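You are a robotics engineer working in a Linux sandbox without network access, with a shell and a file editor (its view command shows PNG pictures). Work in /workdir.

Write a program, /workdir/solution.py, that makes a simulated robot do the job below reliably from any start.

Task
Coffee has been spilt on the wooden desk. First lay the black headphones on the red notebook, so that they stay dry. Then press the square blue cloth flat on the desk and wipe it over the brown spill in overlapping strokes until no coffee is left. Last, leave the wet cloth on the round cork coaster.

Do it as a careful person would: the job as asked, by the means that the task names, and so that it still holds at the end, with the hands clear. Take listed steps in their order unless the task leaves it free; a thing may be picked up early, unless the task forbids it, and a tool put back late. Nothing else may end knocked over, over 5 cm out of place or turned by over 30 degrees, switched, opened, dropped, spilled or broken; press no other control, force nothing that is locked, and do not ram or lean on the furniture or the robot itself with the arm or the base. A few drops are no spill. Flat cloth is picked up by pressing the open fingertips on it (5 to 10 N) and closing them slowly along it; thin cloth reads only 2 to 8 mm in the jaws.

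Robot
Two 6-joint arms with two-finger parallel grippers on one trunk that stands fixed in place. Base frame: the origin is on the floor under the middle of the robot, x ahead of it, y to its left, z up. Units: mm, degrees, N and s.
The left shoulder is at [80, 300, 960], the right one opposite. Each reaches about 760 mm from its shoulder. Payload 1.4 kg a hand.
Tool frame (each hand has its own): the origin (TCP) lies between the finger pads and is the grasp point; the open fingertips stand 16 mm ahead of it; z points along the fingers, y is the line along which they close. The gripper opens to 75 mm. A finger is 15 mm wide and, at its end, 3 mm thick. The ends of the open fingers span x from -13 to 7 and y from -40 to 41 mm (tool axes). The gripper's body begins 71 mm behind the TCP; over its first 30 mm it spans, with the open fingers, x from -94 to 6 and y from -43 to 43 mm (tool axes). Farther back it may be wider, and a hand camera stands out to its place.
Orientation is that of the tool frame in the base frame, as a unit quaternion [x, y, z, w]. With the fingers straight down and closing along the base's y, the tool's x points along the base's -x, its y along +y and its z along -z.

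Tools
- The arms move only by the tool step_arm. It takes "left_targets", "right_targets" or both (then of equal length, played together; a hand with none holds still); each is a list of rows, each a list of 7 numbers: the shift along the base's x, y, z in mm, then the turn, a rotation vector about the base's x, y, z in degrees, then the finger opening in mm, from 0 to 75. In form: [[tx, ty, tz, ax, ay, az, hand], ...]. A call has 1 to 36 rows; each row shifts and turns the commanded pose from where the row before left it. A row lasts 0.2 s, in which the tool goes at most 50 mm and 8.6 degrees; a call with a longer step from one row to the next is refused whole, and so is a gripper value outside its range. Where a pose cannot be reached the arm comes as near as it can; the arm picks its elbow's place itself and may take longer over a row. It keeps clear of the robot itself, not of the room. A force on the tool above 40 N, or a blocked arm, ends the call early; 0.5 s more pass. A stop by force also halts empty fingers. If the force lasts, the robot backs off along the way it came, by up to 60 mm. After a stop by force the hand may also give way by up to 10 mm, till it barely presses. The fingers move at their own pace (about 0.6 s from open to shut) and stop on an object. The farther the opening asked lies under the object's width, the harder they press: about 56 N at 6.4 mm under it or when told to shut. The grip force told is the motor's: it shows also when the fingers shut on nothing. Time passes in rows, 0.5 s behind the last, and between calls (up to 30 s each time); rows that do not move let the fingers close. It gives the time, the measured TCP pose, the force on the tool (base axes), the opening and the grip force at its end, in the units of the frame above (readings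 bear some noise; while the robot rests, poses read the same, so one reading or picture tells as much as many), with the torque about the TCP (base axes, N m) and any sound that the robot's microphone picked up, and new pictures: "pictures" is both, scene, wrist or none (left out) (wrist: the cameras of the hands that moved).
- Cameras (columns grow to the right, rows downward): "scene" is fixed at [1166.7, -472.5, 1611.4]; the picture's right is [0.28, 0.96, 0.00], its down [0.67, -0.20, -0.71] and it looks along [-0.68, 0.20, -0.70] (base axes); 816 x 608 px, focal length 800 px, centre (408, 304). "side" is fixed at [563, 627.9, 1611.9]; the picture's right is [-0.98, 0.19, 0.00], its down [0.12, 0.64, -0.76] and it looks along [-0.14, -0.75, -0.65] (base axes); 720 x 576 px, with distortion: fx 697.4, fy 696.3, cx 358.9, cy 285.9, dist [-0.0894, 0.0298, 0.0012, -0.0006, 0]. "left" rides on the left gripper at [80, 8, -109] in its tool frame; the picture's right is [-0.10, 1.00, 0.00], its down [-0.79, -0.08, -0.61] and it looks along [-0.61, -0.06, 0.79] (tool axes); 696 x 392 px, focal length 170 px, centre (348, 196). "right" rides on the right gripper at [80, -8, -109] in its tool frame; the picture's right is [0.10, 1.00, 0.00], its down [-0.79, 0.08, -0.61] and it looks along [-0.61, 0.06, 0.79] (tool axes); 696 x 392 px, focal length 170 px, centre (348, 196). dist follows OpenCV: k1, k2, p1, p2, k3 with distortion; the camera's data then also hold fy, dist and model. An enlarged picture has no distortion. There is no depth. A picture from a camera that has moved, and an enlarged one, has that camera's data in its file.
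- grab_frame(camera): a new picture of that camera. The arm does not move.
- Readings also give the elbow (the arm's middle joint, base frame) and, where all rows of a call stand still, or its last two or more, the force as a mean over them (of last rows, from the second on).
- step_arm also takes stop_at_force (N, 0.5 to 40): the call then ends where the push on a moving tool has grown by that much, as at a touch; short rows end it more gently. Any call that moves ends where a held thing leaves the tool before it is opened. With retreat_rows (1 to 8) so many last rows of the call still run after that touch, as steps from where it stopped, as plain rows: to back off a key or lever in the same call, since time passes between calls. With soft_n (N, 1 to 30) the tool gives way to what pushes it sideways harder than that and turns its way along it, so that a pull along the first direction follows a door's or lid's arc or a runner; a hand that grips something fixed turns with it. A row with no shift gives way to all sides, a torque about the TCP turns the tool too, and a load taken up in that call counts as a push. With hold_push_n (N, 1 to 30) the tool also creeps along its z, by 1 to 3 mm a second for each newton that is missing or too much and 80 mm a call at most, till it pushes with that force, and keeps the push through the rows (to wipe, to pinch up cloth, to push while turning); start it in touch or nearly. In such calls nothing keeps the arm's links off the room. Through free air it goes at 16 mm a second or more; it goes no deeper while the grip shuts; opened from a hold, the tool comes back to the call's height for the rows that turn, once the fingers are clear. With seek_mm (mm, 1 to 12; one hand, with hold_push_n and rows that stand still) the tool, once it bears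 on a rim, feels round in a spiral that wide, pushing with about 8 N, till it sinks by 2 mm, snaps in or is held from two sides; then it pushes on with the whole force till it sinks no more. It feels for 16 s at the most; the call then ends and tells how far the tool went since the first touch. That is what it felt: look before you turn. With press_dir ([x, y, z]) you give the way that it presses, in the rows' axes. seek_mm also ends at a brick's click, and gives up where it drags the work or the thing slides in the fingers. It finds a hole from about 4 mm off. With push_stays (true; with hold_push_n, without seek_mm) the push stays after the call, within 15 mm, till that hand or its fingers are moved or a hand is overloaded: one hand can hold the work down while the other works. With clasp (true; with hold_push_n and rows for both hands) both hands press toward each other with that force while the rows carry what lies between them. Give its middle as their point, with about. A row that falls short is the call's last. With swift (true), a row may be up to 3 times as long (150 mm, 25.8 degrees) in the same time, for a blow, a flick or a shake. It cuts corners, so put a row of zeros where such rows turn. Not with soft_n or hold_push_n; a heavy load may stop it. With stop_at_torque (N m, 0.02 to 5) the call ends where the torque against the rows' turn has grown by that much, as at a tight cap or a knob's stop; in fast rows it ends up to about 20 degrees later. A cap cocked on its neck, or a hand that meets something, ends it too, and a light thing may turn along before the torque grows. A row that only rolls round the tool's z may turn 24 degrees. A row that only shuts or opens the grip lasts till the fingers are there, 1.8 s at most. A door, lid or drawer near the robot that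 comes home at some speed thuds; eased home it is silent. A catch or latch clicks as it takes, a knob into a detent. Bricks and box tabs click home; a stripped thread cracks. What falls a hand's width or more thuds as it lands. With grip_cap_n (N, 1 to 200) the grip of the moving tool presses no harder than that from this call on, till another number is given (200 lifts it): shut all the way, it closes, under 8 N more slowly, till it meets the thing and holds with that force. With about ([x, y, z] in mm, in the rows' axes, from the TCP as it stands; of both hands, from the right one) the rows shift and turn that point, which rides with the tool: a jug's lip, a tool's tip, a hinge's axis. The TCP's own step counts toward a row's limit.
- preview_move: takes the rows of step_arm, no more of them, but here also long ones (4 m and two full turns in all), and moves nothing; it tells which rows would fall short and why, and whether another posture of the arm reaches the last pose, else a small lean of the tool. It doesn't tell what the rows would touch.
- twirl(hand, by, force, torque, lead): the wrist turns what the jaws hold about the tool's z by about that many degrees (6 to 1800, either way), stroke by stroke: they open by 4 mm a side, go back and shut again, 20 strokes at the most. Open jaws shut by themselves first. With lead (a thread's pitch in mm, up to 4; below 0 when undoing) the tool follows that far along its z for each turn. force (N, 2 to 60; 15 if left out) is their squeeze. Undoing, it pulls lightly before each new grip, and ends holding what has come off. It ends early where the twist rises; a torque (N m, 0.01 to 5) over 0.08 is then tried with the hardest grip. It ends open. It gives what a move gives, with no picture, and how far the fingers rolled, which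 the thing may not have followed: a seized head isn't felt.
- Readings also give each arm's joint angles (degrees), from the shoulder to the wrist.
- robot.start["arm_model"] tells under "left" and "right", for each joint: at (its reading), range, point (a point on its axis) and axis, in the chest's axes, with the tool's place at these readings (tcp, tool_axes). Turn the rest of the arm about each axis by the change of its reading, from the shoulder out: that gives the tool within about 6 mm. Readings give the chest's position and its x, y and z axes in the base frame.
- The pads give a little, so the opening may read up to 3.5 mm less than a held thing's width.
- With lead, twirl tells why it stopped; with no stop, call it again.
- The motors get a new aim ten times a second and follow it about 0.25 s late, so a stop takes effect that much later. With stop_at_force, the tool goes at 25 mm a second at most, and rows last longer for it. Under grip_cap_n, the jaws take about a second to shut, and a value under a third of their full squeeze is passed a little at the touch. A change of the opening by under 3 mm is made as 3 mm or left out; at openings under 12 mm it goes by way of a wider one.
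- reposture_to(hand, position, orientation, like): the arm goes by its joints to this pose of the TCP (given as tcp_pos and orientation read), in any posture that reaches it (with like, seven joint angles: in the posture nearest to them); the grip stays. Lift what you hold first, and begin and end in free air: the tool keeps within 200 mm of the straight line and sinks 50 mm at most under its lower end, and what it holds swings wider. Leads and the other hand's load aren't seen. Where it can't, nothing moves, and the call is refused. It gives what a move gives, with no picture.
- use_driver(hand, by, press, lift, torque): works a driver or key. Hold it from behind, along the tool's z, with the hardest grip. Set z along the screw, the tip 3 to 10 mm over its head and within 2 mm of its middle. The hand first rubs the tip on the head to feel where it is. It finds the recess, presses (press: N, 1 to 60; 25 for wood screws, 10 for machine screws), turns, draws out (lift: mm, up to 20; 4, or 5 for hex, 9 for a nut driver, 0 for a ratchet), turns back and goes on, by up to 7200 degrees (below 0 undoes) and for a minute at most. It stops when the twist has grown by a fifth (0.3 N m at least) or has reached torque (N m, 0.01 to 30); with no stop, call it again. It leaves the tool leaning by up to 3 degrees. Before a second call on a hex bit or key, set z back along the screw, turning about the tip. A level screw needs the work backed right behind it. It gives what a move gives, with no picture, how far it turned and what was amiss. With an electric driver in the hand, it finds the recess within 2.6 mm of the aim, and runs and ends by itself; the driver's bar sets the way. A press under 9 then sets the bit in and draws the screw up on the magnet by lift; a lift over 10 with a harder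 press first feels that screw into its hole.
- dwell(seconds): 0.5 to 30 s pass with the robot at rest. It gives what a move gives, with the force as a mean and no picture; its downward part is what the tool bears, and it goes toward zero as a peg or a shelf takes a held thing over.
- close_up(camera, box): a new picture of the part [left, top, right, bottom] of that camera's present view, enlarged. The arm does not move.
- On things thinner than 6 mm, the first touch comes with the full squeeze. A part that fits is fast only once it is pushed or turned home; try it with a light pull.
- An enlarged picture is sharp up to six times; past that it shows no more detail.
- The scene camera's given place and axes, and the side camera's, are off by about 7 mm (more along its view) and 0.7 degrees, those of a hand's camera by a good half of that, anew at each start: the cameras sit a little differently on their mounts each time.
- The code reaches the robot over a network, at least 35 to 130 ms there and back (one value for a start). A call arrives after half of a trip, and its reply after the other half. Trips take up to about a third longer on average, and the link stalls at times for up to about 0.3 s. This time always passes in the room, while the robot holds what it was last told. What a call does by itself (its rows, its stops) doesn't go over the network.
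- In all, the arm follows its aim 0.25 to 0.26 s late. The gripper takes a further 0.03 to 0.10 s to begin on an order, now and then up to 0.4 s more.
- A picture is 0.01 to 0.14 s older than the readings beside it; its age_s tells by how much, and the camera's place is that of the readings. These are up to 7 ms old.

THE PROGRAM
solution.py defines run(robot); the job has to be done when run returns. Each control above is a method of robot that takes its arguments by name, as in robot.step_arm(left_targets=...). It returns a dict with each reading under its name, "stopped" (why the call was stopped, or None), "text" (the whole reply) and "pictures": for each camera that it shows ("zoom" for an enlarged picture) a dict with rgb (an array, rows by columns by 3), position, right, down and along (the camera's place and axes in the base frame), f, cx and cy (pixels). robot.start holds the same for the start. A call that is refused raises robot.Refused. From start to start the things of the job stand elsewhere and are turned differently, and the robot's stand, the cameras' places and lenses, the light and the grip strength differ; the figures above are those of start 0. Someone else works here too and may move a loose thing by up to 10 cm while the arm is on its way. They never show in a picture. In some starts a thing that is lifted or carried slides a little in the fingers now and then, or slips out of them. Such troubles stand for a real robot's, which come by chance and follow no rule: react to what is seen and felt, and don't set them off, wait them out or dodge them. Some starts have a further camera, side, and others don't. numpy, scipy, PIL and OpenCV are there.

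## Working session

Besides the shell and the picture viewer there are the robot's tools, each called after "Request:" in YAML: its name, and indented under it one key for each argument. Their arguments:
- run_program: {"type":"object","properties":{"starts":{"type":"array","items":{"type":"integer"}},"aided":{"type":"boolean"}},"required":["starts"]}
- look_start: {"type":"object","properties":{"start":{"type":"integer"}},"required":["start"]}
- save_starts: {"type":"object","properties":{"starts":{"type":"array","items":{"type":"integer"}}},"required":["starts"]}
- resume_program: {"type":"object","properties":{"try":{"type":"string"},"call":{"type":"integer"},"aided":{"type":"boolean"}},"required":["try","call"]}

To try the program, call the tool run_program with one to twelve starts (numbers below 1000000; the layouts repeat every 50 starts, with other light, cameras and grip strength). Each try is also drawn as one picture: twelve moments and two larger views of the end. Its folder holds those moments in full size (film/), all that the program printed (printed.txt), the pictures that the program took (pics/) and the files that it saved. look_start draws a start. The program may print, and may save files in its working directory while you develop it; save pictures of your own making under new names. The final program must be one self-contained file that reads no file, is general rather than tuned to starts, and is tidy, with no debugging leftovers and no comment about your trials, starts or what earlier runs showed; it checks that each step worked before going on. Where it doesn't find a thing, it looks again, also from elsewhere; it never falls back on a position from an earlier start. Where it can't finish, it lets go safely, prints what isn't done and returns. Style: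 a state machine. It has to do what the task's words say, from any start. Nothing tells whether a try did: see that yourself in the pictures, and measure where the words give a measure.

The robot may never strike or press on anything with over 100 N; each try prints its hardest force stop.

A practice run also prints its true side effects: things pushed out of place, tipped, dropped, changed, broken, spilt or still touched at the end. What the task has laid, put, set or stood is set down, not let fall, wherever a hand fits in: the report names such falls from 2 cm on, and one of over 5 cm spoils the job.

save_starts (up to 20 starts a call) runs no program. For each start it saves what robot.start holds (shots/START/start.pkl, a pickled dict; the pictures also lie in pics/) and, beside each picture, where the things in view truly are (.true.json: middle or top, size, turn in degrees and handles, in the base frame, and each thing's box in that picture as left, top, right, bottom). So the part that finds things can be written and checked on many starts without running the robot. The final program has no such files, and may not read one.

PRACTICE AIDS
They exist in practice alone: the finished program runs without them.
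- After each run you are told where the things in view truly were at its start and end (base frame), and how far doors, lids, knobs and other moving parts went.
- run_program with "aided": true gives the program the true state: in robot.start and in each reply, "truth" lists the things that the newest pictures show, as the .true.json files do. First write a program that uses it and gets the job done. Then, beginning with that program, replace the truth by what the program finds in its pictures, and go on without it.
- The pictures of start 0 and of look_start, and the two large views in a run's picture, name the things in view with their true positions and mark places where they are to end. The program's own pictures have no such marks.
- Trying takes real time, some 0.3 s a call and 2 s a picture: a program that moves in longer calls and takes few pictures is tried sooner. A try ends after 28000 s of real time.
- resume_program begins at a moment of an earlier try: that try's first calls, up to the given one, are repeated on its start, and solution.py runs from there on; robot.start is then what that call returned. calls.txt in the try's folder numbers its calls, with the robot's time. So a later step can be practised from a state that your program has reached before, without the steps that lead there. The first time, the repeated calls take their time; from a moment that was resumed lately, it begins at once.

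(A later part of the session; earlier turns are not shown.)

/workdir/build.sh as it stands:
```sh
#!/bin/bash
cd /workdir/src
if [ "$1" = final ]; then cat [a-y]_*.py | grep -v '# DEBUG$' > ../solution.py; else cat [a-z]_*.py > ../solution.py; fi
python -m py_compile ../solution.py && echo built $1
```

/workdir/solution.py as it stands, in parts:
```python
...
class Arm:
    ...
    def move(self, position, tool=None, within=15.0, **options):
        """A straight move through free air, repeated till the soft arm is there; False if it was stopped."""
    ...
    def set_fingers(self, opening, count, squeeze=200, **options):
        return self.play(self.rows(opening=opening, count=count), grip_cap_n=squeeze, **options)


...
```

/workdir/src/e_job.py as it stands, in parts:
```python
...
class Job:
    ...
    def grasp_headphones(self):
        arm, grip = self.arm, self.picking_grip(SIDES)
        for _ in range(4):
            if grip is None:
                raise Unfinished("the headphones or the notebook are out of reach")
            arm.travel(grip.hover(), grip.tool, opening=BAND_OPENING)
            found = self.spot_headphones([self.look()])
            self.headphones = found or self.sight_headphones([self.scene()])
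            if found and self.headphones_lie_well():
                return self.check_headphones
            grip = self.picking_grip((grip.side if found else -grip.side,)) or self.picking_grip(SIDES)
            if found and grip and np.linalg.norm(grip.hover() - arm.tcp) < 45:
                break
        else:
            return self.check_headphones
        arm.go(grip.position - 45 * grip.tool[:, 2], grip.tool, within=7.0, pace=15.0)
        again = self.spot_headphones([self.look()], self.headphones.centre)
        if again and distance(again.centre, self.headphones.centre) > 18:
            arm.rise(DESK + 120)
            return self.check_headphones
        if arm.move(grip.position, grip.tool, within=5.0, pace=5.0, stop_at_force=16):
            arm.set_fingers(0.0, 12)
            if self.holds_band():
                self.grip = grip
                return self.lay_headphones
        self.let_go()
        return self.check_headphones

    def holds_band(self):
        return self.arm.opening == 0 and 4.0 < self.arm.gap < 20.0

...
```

```bash
cd /workdir; ls runs | tail -20; d=$(ls -d runs/025_start7035); head -c 6000 $d/log.txt
```

```text
023_start1007
023_start193
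023_start2011
023_start3015
023_start4021
023_start43
023_start5026
023_start6029
023_start7035
023_start8038
023_start9002
024_start35
024_start7035
024_start85
025_start135
025_start35
025_start53
025_start7035
025_start82
025_start85
STATE survey
    1 t=2.2 n=8 d=[21, 256, -21] o=75 -> [291, 311, 996] yaw=-0 lean=[0.6, 0.1] F=[3, -1, 2] gap=74.9  
      TRUE headphones [771.0, -345.0, 862.0] yaw=-90.0 tilt=3 z=[814.0, 910.0]
      TRUE notebook [723.0, -127.0, 826.0] yaw=95.0 tilt=0 z=[820.0, 833.0]
      TRUE cleaning cloth [473.0, 198.0, 821.0] z=822.0 open=1.0
      TRUE coaster [376.0, -297.0, 823.0] yaw=-112.0 tilt=0 z=[820.0, 826.0]
    2 t=4.3 n=7 d=[-111, 179, -1] o=75 -> [178, 488, 994] yaw=-0 lean=[0.3, -0.1] F=[-3, -4, -3] gap=74.9  
    3 t=5.3 n=2 d=[-33, 16, -14] o=75 -> [191, -491, 1000] yaw=0 lean=[-0.2, 0.2] F=[4, -3, 3] gap=74.9  
    4 grab_frame ['scene']
    5 t=7.2 n=6 d=[169, 31, 50] o=75 -> [356, -459, 1050] yaw=-0 lean=[15.8, -0.5] F=[-5, 2, -4] gap=74.9  
    6 grab_frame ['right']
      fix [0.2, 0.7, 2.0, 17.4, -0.7, 4.6] (227, 250)
      find_notebook: [739.0, -121.0] h=6 s=0.90
      find_spill: [538.3, -80.5] h=0 s=4832.00
      find_cloth: [486.6, 188.6] h=0 s=36927.00
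      find_coaster: [396.0, -298.0] h=0 s=1.21
      find_headphones: [789.0, -332.0] h=-10 s=0.49
      find_headphones: [790.5, -342.5] h=-10 s=0.65
STATE grasp_headphones
    7 t=12.1 n=14 d=[279, 126, -121] o=58 -> [652, -335, 935] yaw=-93 lean=[24.8, -1.1] F=[-10, 1, -2] gap=58.9  
    8 grab_frame ['right']
      fix [-0.6, 0.7, 1.8, 11.6, 5.2, 2.3] (112, 135)
      find_headphones: [789.0, -340.5] h=-4 s=0.62
      find_headphones: [791.5, -342.0] h=-4 s=0.69
    9 t=14.1 n=4 d=[25, -4, -40] o=58 -> [674, -333, 899] yaw=-94 lean=[29.1, -2.1] F=[-8, 1, 1] gap=58.9  
   10 t=14.9 n=1 d=[-3, -1, -7] o=58 -> [673, -333, 891] yaw=-94 lean=[28.8, -1.5] F=[-5, 2, 1] gap=58.9  
   11 grab_frame ['right']
      fix [-0.8, 0.8, 2.0, 11.6, 7.3, 1.1] (68, 78)
      find_headphones: [789.0, -340.5] h=-4 s=0.54
      find_headphones: [793.0, -340.5] h=0 s=0.64
   12 t=17.8 n=9 d=[20, -4, -37] o=58 -> [692, -334, 855] yaw=-94 lean=[28.3, -1.5] F=[-10, 2, 1] gap=58.9 [16] 
   13 t=20.5 n=12 d=[0, 0, 0] o=0 -> [692, -333, 850] yaw=-94 lean=[27.8, -1.1] F=[2, 0, 2] gap=20.5  STOP stopped in row 8 (right hand): the held thing left the tool; the commanded pose is now the measured one
      TEXT stopped in row 8 (right hand): the held thing left the tool; the commanded pose is now the measured one
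      TRUE headphones [774.0, -361.0, 869.0] yaw=-97.0 tilt=4 z=[820.0, 918.0]
   14 t=21.5 n=1 d=[0, 0, 0] o=24 -> [692, -333, 851] yaw=-94 lean=[27.9, -1.1] F=[0, 1, -1] gap=24.3  
      TRUE headphones [776.0, -361.0, 862.0] yaw=-97.0 tilt=1 z=[818.0, 906.0]
   15 t=23.3 n=6 d=[0, 0, 35] o=45 -> [691, -333, 878] yaw=-94 lean=[27.3, -1.1] F=[0, 1, -1] gap=45.4  
      TRUE headphones [777.0, -361.0, 862.0] yaw=-97.0 tilt=3 z=[814.0, 910.0]
   16 t=25.3 n=7 d=[-42, 2, 77] o=45 -> [653, -331, 956] yaw=-94 lean=[27.6, -1.2] F=[6, 0, 1] gap=45.4  
STATE check_headphones
   17 grab_frame ['right']
      fix [-0.7, 0.7, 2.0, 11.4, 7.8, 0.8] (123, 141)
   18 grab_frame ['scene']
      find_notebook: [739.5, -119.0] h=4 s=0.91
      find_headphones: [796.0, -356.0] h=-8 s=0.60
      find_headphones: [799.0, -357.0] h=-6 s=0.68
STATE grasp_headphones
   19 t=27.4 n=1 d=[0, -13, -26] o=58 -> [650, -344, 928] yaw=-95 lean=[30.6, -1.9] F=[11, -2, 0] gap=58.2  
   20 grab_frame ['right']
      fix [-0.8, 0.8, 2.0, 11.3, 7.8, -0.0] (84, 101)
      find_headphones: [794.5, -356.5] h=-8 s=0.57
      find_headphones: [800.0, -356.0] h=-4 s=0.65
   21 t=29.3 n=3 d=[28, -4, -35] o=58 -> [674, -347, 902] yaw=-94 lean=[31.7, -2.4] F=[-10, 1, -1] gap=58.2  
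   22 t=30.0 n=1 d=[4, 0, -10] o=58 -> [680, -348, 894] yaw=-94 lean=[31.7, -2.3] F=[-8, 1, 0] gap=58.2  
   23 grab_frame ['right']
      fix [-0.8, 0.9, 1.8, 11.5, 6.8, 0.3] (58, 62)
      find_headphones: [796.0, -356.0] h=-10 s=0.49
      find_headphones: [800.0, -356.0] h=-6 s=0.61
   24 t=33.2 n=10 d=[22, 0, -41] o=58 -> [704, -352, 856] yaw=-94 lean=[31.3, -2.5] F=[-12, 1, 0] gap=58.2 [16] 
   25 t=42.3 n=12 d=[0, 0, 0] o=0 -> [703, -350, 856] yaw=-94 lean=[30.9, -2.3] F=[-2, 0, 2] gap=9.9  
      TRUE headphones [765.0, -374.0, 908.0] yaw=-102.0 tilt=32 z=[809.0, 1006.0]
STATE lay_headphones
   26 t=43.8 n=4 d=[0, 1, 30] o=0 -> [688, -348, 858] yaw=-94 lean=[27.2, -2.5] F=[2, -1, -2] gap=9.9  
      TRUE headphones [755.0, -375.0, 903.0] yaw=-103.0 tilt=27 z=[811.0, 995.0]
   27 t=45.3 n=4 d=[14, -1, 27] o=0 -> [701, -350, 879] yaw=-94 lean=[30.2, -2.4] F=[-15, 3, -4] gap=9.9  
      TRUE headphones [764.0, -375.0, 929.0] yaw=-102.0 tilt=31 z=[832.0, 1026.0]
   28 t=49.1 n=16 d=[-59, 240, 6] o=0 -> [645, -119, 895] yaw=-95 lean=[20.8, 4.3] F=[-11, -4, -4] gap=9.9  
      TRUE headphones [717.0, -155.0, 929.0] yaw=-105.0 tilt=22 z=[841.0, 1016.0]
      OTHER rechargeable cell [775.0, 232.0, 831.0] nearest [775.0, 202.0, 831.0]
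      OTHER rechargeable cell [775.0, 262.0, 831.0] nearest [775.0, 232.0, 831.0]
   29 t=50.0 n=1 d=[-3, 8, -10] o=0 -> [643, -112, 885] yaw=-94 lean=[19.3, 5.8] F=[5, 1, -2] gap=9.9  
      TRUE headphones [717.0, -148.0, 916.0] yaw=-104.0 tilt=21 z=[830.0, 1001.0]
   30 grab_frame ['right']
      fix [-1.5, 0.6, 1.5, 10.1, 0.8, 1.4] (63, 68)
   31 grab_frame ['scene']
      find_notebook: [740.0, -122.5] h=6 s=0.79
      find_headphones: [747.5, -115.6] h=-34 s=0.47
      held_offset [8.0, 10.5]
   32 t=52.2 n=4 d=[-7, -6, -16] o=0 -> [636, -119, 876] yaw=-94 lean=[17.8, 5.6] F=[2, 1, 2] gap=9.9  
      TRUE headphones [711.0, -145.0, 903.0] yaw=-103.0 tilt=20 z=[820.0, 986.0]
   33 t=53.1 n=2 d=[-1, -6, -5] o=0 -> [635, -122, 876] yaw=-94 lean=[17.6, 6.0] F=[-8, 0, -2] gap=9.9  
      TRUE headphones [711.0, -146.0, 903.0] yaw=-103.0 tilt=20 z=[820.0, 986.0]
   34 t=56.1 n=12 d=[0, 0, 0] o=0 -> [637, -121, 876] yaw=-94 lean=[18.0, 6.1] F=[6, 2, 4] gap=9.9 [3.0] 
      TRUE headphones [712.0, -146.0, 904.0] yaw=-103.0 tilt=20 z=[820.0, 988.0]
   35 t=57.1 n=2 d=[0, 0, 0] o=0 -> [638, -121, 876] yaw=-94 lean=[18.4, 6.0] F=[-2, 0, 1] gap=11.2  
      TRUE headphones [715.0, -1
```

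```bash
cd /workdir; cat src/z_debug.py; cat dev/fin.py; cat dev/end.py
```

```text
# ---- development logging
import json as _json, time as _time, traceback as _tb
_LOG = []
def _log(*a):
    _LOG.append(' '.join(str(x) for x in a))
def _f(v): return np.round(np.asarray(v, float), 1).tolist()
class _Robot:
    def __init__(s, r):
        s._r = r; s.start = r.start; s.Refused = r.Refused; s.n = 0; s.job = None; s.seen = {}; s.other = {}; s.meta = {}
    def __getattr__(s, name):
        def call(**k):
            s.n += 1
            rep = getattr(s._r, name)(**k)
            if name == 'step_arm':
                h = 'right' if 'right_targets' in k else 'left'; rows = np.array(k[h + '_targets'])
                a = s.job.arm; R = rotation(a.fix[:3]) @ from_quaternion(rep[h + '_orientation'])
                opt = {x: y for x, y in k.items() if x in ('hold_push_n', 'stop_at_force')}
                _log(f"  {s.n:3d} t={rep['time']} n={len(rows)} d={np.round(rows[:, :3].sum(0)).astype(int).tolist()} o={rows[-1, 6]:.0f} -> {np.round(np.array(rep[h + '_tcp_pos']) + a.fix[3:]).astype(int).tolist()} yaw={bearing(-R[:, 0]):.0f} lean={_f(np.degrees(R[:2, 2]))} F={np.round(rep[h + '_ft_force']).astype(int).tolist()} gap={rep[h + '_finger_gap']}", list(opt.values()) or '', ('STOP ' + str(rep['stopped'])) if rep['stopped'] else '')
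                extra = [l for l in rep['text'].split('\n') if l and not l.startswith(('stops so far', 'left_', 'right_', 'chest', 'time', 'right joints allow', 'left joints allow'))]
                if extra: _log('      TEXT', ' | '.join(extra)[:400])
            else:
                s.meta[s.n] = dict(gap=s.job.arm.gap, tcp=_f(s.job.arm.read_tcp))
                _log(f"  {s.n:3d} {name} {list(k.values())}")
            t = rep.get('truth')
            if isinstance(t, dict): t = t.get('things', t)
            for x in t or []:
                if x['name'] in ('headphones', 'notebook', 'cleaning cloth', 'coaster'):
                    d = f"{x['centre']} yaw={x.get('yaw')} tilt={x.get('tilt')} z={x.get('foot_top_z', x.get('top_z'))} open={x.get('lies_open')}".replace(' yaw=None tilt=None', '').replace(' open=None', '')
                    if s.seen.get(x['name']) != d: _log('      TRUE', x['name'], d)
                    s.seen[x['name']] = d
                elif 'centre' in x:
                    known = s.other.setdefault(x['name'], [])
                    if not any(np.linalg.norm(np.subtract(x['centre'], c)) < 4 for c in known):
                        if known and s.n > 12: _log('      OTHER', x['name'], x['centre'], 'nearest', min(known, key=lambda c: np.linalg.norm(np.subtract(x['centre'], c))))
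                        known.append(x['centre'])
            return rep
        return call
def _wrap(owner, name, show):
    old = getattr(owner, name) if isinstance(owner, type) else owner[name]
    def new(*a, **k):
        r = old(*a, **k); t = show(r, *a, **k)
        if t: _log('     ', t)
        return r
    new.__name__ = name
    if isinstance(owner, type): setattr(owner, name, new)
    else: owner[name] = new
for _n in ('find_headphones', 'find_notebook', 'find_cloth', 'find_spill', 'find_coaster'):
    _wrap(globals(), _n, lambda r, *a, _n=_n, **k: f"{_n}: " + (f"{_f(r.centre)} h={r.heading:.0f} s={r.score:.2f}" if r else 'None'))
def _showfix(r, g, *a):
    _R.meta[_R.n]['fix'] = None if r is None else _f(r)
    return f"fix {None if r is None else _f(r)} {getattr(g, 'support', None)}"
_wrap(Grain, 'locate', _showfix)
_wrap(globals(), 'find_traces', lambda r, *a: f'traces seen={r.score:.2f} ' + ('None' if r.points is None else f"{len(r.points)} cells {_f(r.points.min(0))}..{_f(r.points.max(0))}"))
_wrap(Job, 'held_offset', lambda r, *a: f'held_offset {_f(r)}')
_STATES = []
def _state(name):
    old = getattr(Job, name)
    def new(self):
        _log('STATE', name); _STATES.append(name); return old(self)
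    new.__name__ = name; setattr(Job, name, new)
for _n in ('survey', 'recover', 'grasp_headphones', 'lay_headphones', 'check_headphones', 'take_cloth_to_wipe', 'wipe', 'check_desk', 'put_cloth_away', 'coil_cloth', 'check_all'):
    _state(_n)
def run(robot):
    global _R
    _R = r = _Robot(robot); r.job = job = Job(r)
    try:
        job.run()
        if job.spill is not None:
            v = job.grain.view; uv = v.project(np.array([[x, y, 820.] for x in (job.spill.centre[0] - 130, job.spill.centre[0] + 330) for y in (min(job.coaster.centre[1] - 90, job.notebook.centre[1] - 140), job.spill.centre[1] + 200)]))
            b = np.r_[np.maximum(uv.min(0), 0), np.minimum(uv.max(0), v.rgb.shape[1::-1])]
            robot.close_up(camera='scene', box=[int(x) for x in b])
    except Exception:
        _log(_tb.format_exc()); print(_tb.format_exc()[-600:])
    open('log.txt', 'w').write('\n'.join(_LOG) + '\n'); _json.dump(r.meta, open('meta.json', 'w'))
    print(' '.join(s[:9] for s in _STATES))
import sys,glob,json,os,cv2,numpy as np
sys.path.insert(0,'/workdir'); import solution as S
def load(p):
    d=json.load(open(p[:-4]+'.json')); d['rgb']=cv2.imread(p)[...,::-1]; return S.View(d)
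def lay(v,g):
    im=cv2.remap(v.rgb,v.project(g.points(820.))-.5,None,cv2.INTER_CUBIC)[::-1,::-1,::-1].astype('f')
    return np.clip((im/np.median(im,(0,1))-1)*260+150,0,255).astype('u1')
cols=[]
for run in sorted(glob.glob(f'/workdir/runs/{sys.argv[1]}_*')):
    R=sorted(glob.glob(run+'/pics/*_right.png')); Sc=sorted(glob.glob(run+'/pics/*_scene.png'))
    sp=S.find_spill([load(Sc[1])]) or S.find_spill([load(R[1])]); c=sp.centre
    g=S.Grid((c[0]-95,c[1]-110),(c[0]+95,c[1]+110),.6)
    a=[lay(load(p),g) for p in (R[1],R[-1])]
    a=np.vstack(a).copy(); cv2.putText(a,os.path.basename(run),(3,16),0,.55,(0,0,255),2); cols.append(a)
cols+=[cols[0]*0]*(-len(cols)%5)
cv2.imwrite('/workdir/out/a.png',np.vstack([np.hstack([c[:632,:366] for c in cols[i:i+5]]) for i in range(0,len(cols),5)]))
import sys,glob,json,os,cv2,numpy as np
sys.path.insert(0,'/workdir'); import solution as S
ims=[]
for run in sorted(glob.glob(f'/workdir/runs/{sys.argv[1]}_*')):
    Sc=sorted(glob.glob(run+'/pics/*_scene.png'))
    im=cv2.imread(sorted(glob.glob(run+'/film/*.png'))[-1]); h,w=im.shape[:2]
    im=cv2.resize(im[int(.2*h):int(.95*h),int(.2*w):int(.8*w)],(380,356),interpolation=cv2.INTER_AREA)
    im=(255*(im/255.)**.75).astype('u1'); cv2.putText(im,os.path.basename(run),(3,16),0,.55,(0,255,255),2); ims.append(im)
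ims+=[ims[0]*0]*(-len(ims)%5)
cv2.imwrite('/workdir/out/b.png',np.vstack([np.hstack(ims[i:i+5]) for i in range(0,len(ims),5)]))
```

```bash
cd /workdir; grep -n -B6 -A6 "STOP" runs/025_start35/log.txt | head -60; grep -c STOP runs/02[45]_*/log.txt
```

```text
24-      find_headphones: [771.0, -362.5] h=-8 s=0.70
25-    9 t=15.3 n=4 d=[24, 2, -40] o=58 -> [654, -348, 897] yaw=-98 lean=[29.2, -2.4] F=[6, -2, 2] gap=59.0  
26-   10 grab_frame ['right']
27-      fix [-0.8, 1.2, 1.7, -5.9, -16.1, -10.6] (68, 71)
28-      find_headphones: [768.5, -357.0] h=-2 s=0.56
29-      find_headphones: [771.5, -360.5] h=-4 s=0.66
30:   11 t=18.4 n=10 d=[19, 0, -43] o=58 -> [667, -349, 852] yaw=-98 lean=[27.7, -2.3] F=[4, -1, 0] gap=59.0 [16] STOP stopped in row 10 (right hand): the force on the tool changed by as much as was asked; the commanded pose now lies on the row's line, as far along as the tool got
31-      TEXT stopped in row 10 (right hand): the force on the tool changed by as much as was asked; the commanded pose now lies on the row's line, as far along as the tool got
32-   12 t=20.2 n=6 d=[0, 0, 35] o=58 -> [666, -347, 882] yaw=-98 lean=[27.1, -2.3] F=[-5, 1, -2] gap=59.0  
33-   13 t=22.1 n=7 d=[-39, 3, 73] o=58 -> [630, -343, 957] yaw=-98 lean=[27.4, -2.3] F=[14, -2, 2] gap=59.0  
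34-STATE check_headphones
35-   14 grab_frame ['right']
36-      fix [-0.8, 1.2, 1.8, -5.9, -14.5, -11.4] (127, 145)
--
48-   19 t=32.0 n=4 d=[14, -5, -58] o=58 -> [649, -354, 891] yaw=90 lean=[25.7, -1.9] F=[-5, 0, 0] gap=59.0  
49-   20 grab_frame ['right']
50-      fix [-0.9, 1.1, 2.0, 4.0, -13.9, -4.2] (94, 96)
51-      find_headphones: [767.0, -359.0] h=0 s=0.61
52-      find_headphones: [768.5, -356.0] h=0 s=0.66
53-   21 t=34.9 n=9 d=[23, -3, -37] o=58 -> [672, -357, 853] yaw=89 lean=[26.2, -2.5] F=[-8, -1, 0] gap=59.0 [16] 
54:   22 t=38.3 n=12 d=[0, 0, 0] o=0 -> [669, -358, 852] yaw=89 lean=[25.2, -2.6] F=[-7, -1, 2] gap=15.5  STOP stopped in row 10 (right hand): the held thing left the tool; the commanded pose is now the measured one
55-      TEXT stopped in row 10 (right hand): the held thing left the tool; the commanded pose is now the measured one
56-      TRUE headphones [766.0, -339.0, 863.0] yaw=-86.0 tilt=1 z=[820.0, 906.0]
57-STATE lay_headphones
58-   23 t=40.0 n=5 d=[2, 0, 33] o=0 -> [660, -356, 872] yaw=89 lean=[22.6, -2.6] F=[2, 0, -2] gap=8.6  
59-      TRUE headphones [743.0, -339.0, 915.0] yaw=-86.0 tilt=23 z=[836.0, 995.0]
60-   24 t=41.1 n=3 d=[12, -1, 13] o=0 -> [669, -356, 875] yaw=89 lean=[24.9, -2.3] F=[10, 0, -1] gap=8.6  
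runs/024_start35/log.txt:1
runs/024_start7035/log.txt:4
runs/024_start85/log.txt:3
runs/025_start135/log.txt:0
runs/025_start35/log.txt:2
runs/025_start53/log.txt:0
runs/025_start7035/log.txt:1
runs/025_start82/log.txt:0
runs/025_start85/log.txt:0
```

```bash
cd /workdir; cat src/b_reg.py src/c_find.py
```

```text
class Grain:
    """The wood grain as the scene camera sees it: the landmark that locates the hand's camera."""
    STEP = 1.5
    PATCH = 16
    SPREAD = np.array([3.0, 3.0, 3.0, 12.0, 12.0, 8.0])

    def __init__(self, view):
        self.view = view

    @staticmethod
    def _pattern(view, grid):
        tones = view.tones(grid)
        usable = grid.blur(tones.wood, 1.5) > 0.7
        usable = grid.morph(usable & (view.footprint(grid) < 5.0), cv2.MORPH_ERODE, 3.0)
        detail = grid.mean_over(tones.light, usable, 1.2) - grid.mean_over(tones.light, usable, 4.5)
        contrast = np.sqrt(grid.mean_over(detail ** 2, usable, 7.5) + 0.008 ** 2)
        return (detail / contrast * usable).astype(np.float32), usable

    def _matches(self, view, grid, known, search):
        """Places in the view, where they lie in the landmark, and how sharp each match is along x and y."""
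        (reference, known), (pattern, usable), half = known, self._pattern(view, grid), self.PATCH
        cells = range(search + half, len(pattern) - search - half, 12)
        found = []
        for i in cells:
            for j in cells:
                if not known[i, j] or usable[i - half:i + half, j - half:j + half].mean() < 0.75:
                    continue
                wide = half + search
                fit = cv2.matchTemplate(reference[i - wide:i + wide, j - wide:j + wide],
                                        pattern[i - half:i + half, j - half:j + half], cv2.TM_CCOEFF_NORMED)
                _, best, _, (v, u) = cv2.minMaxLoc(fit)
                if best > 0.35 and 0 < u < 2 * search and 0 < v < 2 * search:
                    before, after = np.array([fit[u - 1, v], fit[u, v - 1]]), np.array([fit[u + 1, v], fit[u, v + 1]])
                    sharpness = 2 * best - before - after + 1e-6
                    shift = np.array([u, v]) - search + (after - before) / (2 * sharpness)
                    place = np.array([grid.x[i, j], grid.y[i, j]])
                    found.append([place, place + shift * grid.step, np.sqrt(np.clip(sharpness / 0.1, 0.02, 1))])
        return np.array(found).reshape(-1, 3, 2).transpose(1, 0, 2)

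    def locate(self, view, pivot, fix):
        """The turn about the pivot and the shift that put the view on the landmark, or None."""
        grid = Grid.around(view.origin + 60 * view.axes[2], 270.0, self.STEP)
        known, chance = self._pattern(self.view, grid), np.random.default_rng(0)
        for search, tolerance in ((28, 4.0), (8, 2.0)):
            guess = view.corrected(fix, pivot)
            seen, true, weight = self._matches(guess, grid, known, search)
            if len(seen) < 12:
                return None
            rays = (np.c_[seen, np.full(len(seen), DESK)] - guess.origin) @ rotation(fix[:3])

            def misses(trial):
                origin, aimed = view.corrected(trial, pivot).origin, rays @ rotation(trial[:3]).T
                return (origin + aimed * (DESK - origin[2]) / aimed[:, 2:])[:, :2] - true

            miss = misses(fix)
            slope = np.stack([misses(fix + step) - miss for step in np.eye(6)], -1)
            prior, steps = np.diag(4 / self.SPREAD ** 2), []
            for _ in range(300):
                some = chance.choice(len(seen), 4, replace=False)
                part = slope[some].reshape(-1, 6)
                steps.append(-np.linalg.solve(part.T @ part + prior, part.T @ miss[some].ravel() + prior @ fix))
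            step = max(steps, key=lambda s: (np.linalg.norm(miss + slope @ s, axis=1) < tolerance).sum())
            fix = least_squares(lambda trial: np.r_[(misses(trial) * weight).ravel(), trial / (2 * self.SPREAD)],
                                fix + step, loss="cauchy").x
        agree = np.linalg.norm(misses(fix), axis=1) < 2.5
        self.support = (int(agree.sum()), len(agree))  # DEBUG
        if agree.sum() < 15 or agree.mean() < 0.45 or np.any(np.abs(fix) > 4 * self.SPREAD):
            return None
        return fix


# ---------------------------------------------------------------- finding things

@dataclass
class Found:
    centre: np.ndarray
    heading: float = 0.0
    score: float = 0.0
    points: np.ndarray = None


def balanced(plus, minus):
    plus, minus = np.asarray(plus, np.float32), np.asarray(minus, np.float32)
    return plus / plus.sum() - minus / minus.sum()


def best_fit(grid, maps, shape, headings, half):
    """Slide and turn a shape over maps of evidence; shape(x, y) gives one array of weights for each map."""
    patch = Grid.around((0, 0), grid.step * np.ceil(half / grid.step), grid.step)
    fits = []
    for heading in headings:
        local = turned(np.stack([patch.x, patch.y], -1), -heading)
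        scores = sum(cv2.filter2D(np.asarray(evidence, np.float32), -1, weights, borderType=cv2.BORDER_CONSTANT)
                     for evidence, weights in zip(maps, shape(local[..., 0], local[..., 1])))
        centre, score = grid.peak(scores)
        fits.append(Found(centre, float(wrapped(heading)), score))
    return max(fits, key=lambda fit: fit.score)


def search(evidence, shape, half, headings, near=None, within=150.0):
    """A coarse fit over the desk or round a place, then a fine one; evidence(grid) gives the maps."""
    grid = Grid(*WORK_AREA, 4.0) if near is None else Grid.around(near, within + half, 4.0)
    rough = best_fit(grid, evidence(grid), shape, headings, half)
    grid = Grid.around(rough.centre, half + 20, 1.5)
    return best_fit(grid, evidence(grid), shape, rough.heading + np.arange(-12, 13, 2.0), half)


def averaged(values, weights):
    return sum(v * w for v, w in zip(values, weights)) / np.maximum(sum(weights), 1e-6)


def find_headphones(views, floor=DESK, near=None):
    """Fits the arc of the band's upper edge and the two cups; the heading points from band to cups."""
    def evidence(grid):
        layers = [[view.tones(grid, floor + height) for view in views] for height in (BAND_HEIGHT, CUP_HEIGHT)]
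        return [averaged([t.black - 0.3 for t in layer], [1.0 * t.seen for t in layer]) for layer in layers]

    def shape(x, y):
        off = np.abs(np.hypot(x - BAND_CENTRE[0], y - BAND_CENTRE[1]) - BAND_RADIUS)
        arc, beyond = x < -8, (x > 14) & (x < 45) & (y < -50)
        band = balanced(arc & (off < 4), arc & (off > 9) & (off < 20) | beyond & (off < 6))
        cups = sum((((x - c[0]) / a) ** 2 + ((y - c[1]) / b) ** 2 < 1) for c, (a, b) in CUPS)
        return 0.7 * band, 0.3 * balanced(cups, (np.hypot(x + 45, y) < 25) | (np.hypot(x - 50, y + 85) < 20))

    found = search(evidence, shape, 125.0, range(0, 360, 10), near)
    return found if found.score > 0.42 else None


def find_notebook(views, known=None):
    """Fits the cover's rectangle; what is neither red nor wood may hide it and counts for nothing.

    A partly hidden cover also fits crosswise, so a known heading is kept unless another fits clearly better.
    """
    def evidence(grid):
        layer = [view.tones(grid, NOTEBOOK_TOP) for view in views]
        return [averaged([1.0 * t.notebook - t.wood for t in layer], [1.0 * (t.notebook | t.wood) for t in layer])]

    def shape(x, y):
        outside = np.maximum(np.abs(x) - NOTEBOOK_SIZE[0] / 2, np.abs(y) - NOTEBOOK_SIZE[1] / 2)
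        cover = np.clip(0.5 - outside / 2, 0, 1) * (1 + 2 * (outside > -20))
        return [balanced(cover, np.clip(0.5 + outside / 2, 0, 1) * (outside < 25)) * 0.5]

    found = search(evidence, shape, 165.0, range(0, 180, 10), known.centre if known else None)
    if known:
        unturned = search(evidence, shape, 165.0, [known.heading], known.centre)
        found = unturned if unturned.score > found.score - 0.12 else found
    length, width = NOTEBOOK_SIZE
    corners = np.array([[1, 1], [1, -1], [-1, -1], [-1, 1]]) * [length / 2, width / 2]
    found.points = found.centre + turned(corners, found.heading)
    return found if found.score > 0.3 else None


def find_cloth(views, z=DESK + 3):
    """The largest patch of the cloth's steel blue; other blue things are of a deeper or a greener hue."""
    grid = Grid(*WORK_AREA, 3.0)
    layer = [view.tones(grid, z) for view in views]
    votes = sum(1.0 * t.cloth - t.wood for t in layer)
    hue = averaged([t.yellow - t.red for t in layer], [1.0 * t.cloth for t in layer])
    blue = grid.morph(grid.morph(votes > 0, cv2.MORPH_CLOSE, 6), cv2.MORPH_OPEN, 12)
    for blob in grid.blobs(blue, 3000):
        points = grid.places(blob)
        if -0.18 < np.median(hue[blob & (votes > 0)]) < 0.15 and points.mean(0)[0] < WORK_AREA[1][0] - 200:
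            return Found(points.mean(0), score=len(points) * grid.step ** 2, points=points)
    return None


def find_spill(views):
    """The largest brown patch that has wood round it."""
    grid = Grid(*WORK_AREA, 2.0)
    layer = [view.tones(grid) for view in views]
    wood = np.any([t.wood for t in layer], 0)
    brown = sum(1.0 * t.coffee - 0.5 * t.wood for t in layer) > 0
    brown = grid.morph(grid.morph(grid.blur(brown, 2) > 0.5, cv2.MORPH_CLOSE, 6), cv2.MORPH_OPEN, 4)
    for blob in grid.blobs(brown, 600):
        rim = grid.morph(blob, cv2.MORPH_DILATE, 16) & ~grid.morph(blob, cv2.MORPH_DILATE, 6)
        if wood[rim].mean() > 0.6 and grid.morph(blob, cv2.MORPH_ERODE, 10).any():
            points = grid.places(blob)
            return Found(points.mean(0), score=len(points) * grid.step ** 2, points=points)
    return None


def speckle(view, grid):
    """How grainy each wood-coloured place is in all directions, against the rest; wood varies only across."""
    tones = view.tones(grid, COASTER_TOP)
    usable = grid.morph(grid.blur(tones.wood, 2.5) > 0.55, cv2.MORPH_ERODE, 5) & tones.seen
    usable &= view.footprint(grid) < 3.0
    if usable.sum() * grid.step ** 2 < 5000:
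        return np.zeros_like(tones.light), np.zeros_like(tones.light)
    gx, gy = np.gradient(grid.blur(tones.light, 0.9) - grid.blur(tones.light, 3.0))
    xx, xy, yy = (grid.mean_over(v, usable, 3.0) for v in (gx * gx, gx * gy, gy * gy))
    least = 0.5 * np.log(np.maximum((xx + yy) / 2 - np.hypot((xx - yy) / 2, xy), 1e-8))
    return np.clip(least - np.median(least[usable]), -0.5, 1.5), usable / view.footprint(grid) ** 2


def find_coaster(views):
    """The speckled disc with plain wood round it; where it is hidden, it counts for nothing."""
    fine, grid = Grid(*WORK_AREA, 1.0), Grid(*WORK_AREA, 2.0)
    values, weights = zip(*(speckle(view, fine) for view in views))
    grainy, known = averaged(values, weights)[::2, ::2], (sum(weights) > 0)[::2, ::2]
    radius = Grid.around((0, 0), 76.0, 2.0).distance_from((0, 0))

    def total(values, area):
        return cv2.filter2D(np.float32(values * known), -1, np.float32(area), borderType=cv2.BORDER_CONSTANT)

    def mean(area):
        return total(grainy, area) / np.maximum(total(1.0, area), 0.6 * area.sum())

    ring = (radius > COASTER_RADIUS + 4) & (radius < 76)
    rough, score = grid.peak(mean(radius < COASTER_RADIUS) - np.maximum(mean(ring), 0))
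    fit = np.where(grid.distance_from(rough) < 40, total(grainy - 0.6, radius < COASTER_RADIUS + 6), -np.inf)
    return Found(grid.peak(fit)[0], score=score) if score > 0.7 else None


def find_traces(views, spill):
    """Coffee left where the spill was wiped: places both yellower and darker than the wood about them.

    The score is the share of the spill's place that was seen.
    """
    grid = Grid.around(spill.centre, 170.0, 1.5)
    stains, weights = [], []
    for view in views:
        tones = view.tones(grid)
        desk = tones.wood | (tones.seen & (tones.yellow > 0) & (tones.red > -0.05))
        desk = grid.morph(grid.morph(desk, cv2.MORPH_CLOSE, 3), cv2.MORPH_ERODE, 6) & (view.footprint(grid) < 3.0)
        yellow, light = (grid.blur(v, 1.5) - grid.mean_over(v, desk & tones.wood, 18)
                         for v in (tones.yellow, tones.light))
        stains.append(np.clip(np.minimum(yellow / 0.08, -light / 0.18), 0, 3))
        weights.append(1.0 * desk)
    offset = np.abs(np.stack([grid.x, grid.y], -1) - spill.centre)
    extent = np.abs(spill.points - spill.centre).max(0)
    wiped = np.linalg.norm(offset / (extent + [30, 60]), axis=-1) < 1
    patches = grid.blobs(wiped & (averaged(stains, weights) > 1), 11)
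    seen = (sum(weights) > 0)[np.linalg.norm(offset / extent, axis=-1) < 1].mean()
    return Found(spill.centre, score=seen, points=grid.places(np.any(patches, 0)) if patches else None)
```

```bash
cd /workdir; cp -r src src_v3; python - <<'E'
p='src/e_job.py'; s=open(p).read()
old='''        if arm.move(grip.position, grip.tool, within=5.0, pace=5.0, stop_at_force=16):
            arm.set_fingers(0.0, 12)
            if self.holds_band():
'''
new='''        lowered = arm.move(grip.position, grip.tool, within=5.0, pace=5.0, stop_at_force=16)
        if lowered or np.linalg.norm(grip.position - arm.tcp) < 9:
            if not arm.set_fingers(0.0, 12):
                arm.set_fingers(0.0, 5)
            if self.holds_band():
'''
assert old in s; open(p,'w').write(s.replace(old,new))
E
./build.sh final; wc -l solution.py; awk 'length>120' solution.py; grep -n -i -E "debug|_log|truth|open\(|trial[s ]|start [0-9]" solution.py; python -m pyflakes solution.py 2>&1 | head; cp solution.py final_v4.py
```

```text
built final
1109 solution.py
294:            fix = least_squares(lambda trial: np.r_[(misses(trial) * weight).ravel(), trial / (2 * self.SPREAD)],
python3.13: No module named pyflakes
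```

```bash
cd /workdir; sed -i 's/\btrial\b/other/g' src/b_reg.py; ./build.sh final; grep -n "other" solution.py | head; awk 'length>120' solution.py; cp solution.py final_v4.py
```

```text
built final
282:            def misses(other):
283:                origin, aimed = view.corrected(other, pivot).origin, rays @ rotation(other[:3]).T
294:            fix = least_squares(lambda other: np.r_[(misses(other) * weight).ravel(), other / (2 * self.SPREAD)],
362:    A partly hidden cover also fits crosswise, so a known heading is kept unless another fits clearly better.
384:    """The largest patch of the cloth's steel blue; other blue things are of a deeper or a greener hue."""
675:        self.arm, self.other = Arm(robot, "right"), Arm(robot, "left")
720:        """Finds a thing in the views at hand, or else from one lookout after another."""
747:            self.other.move(place, within=80.0)
```

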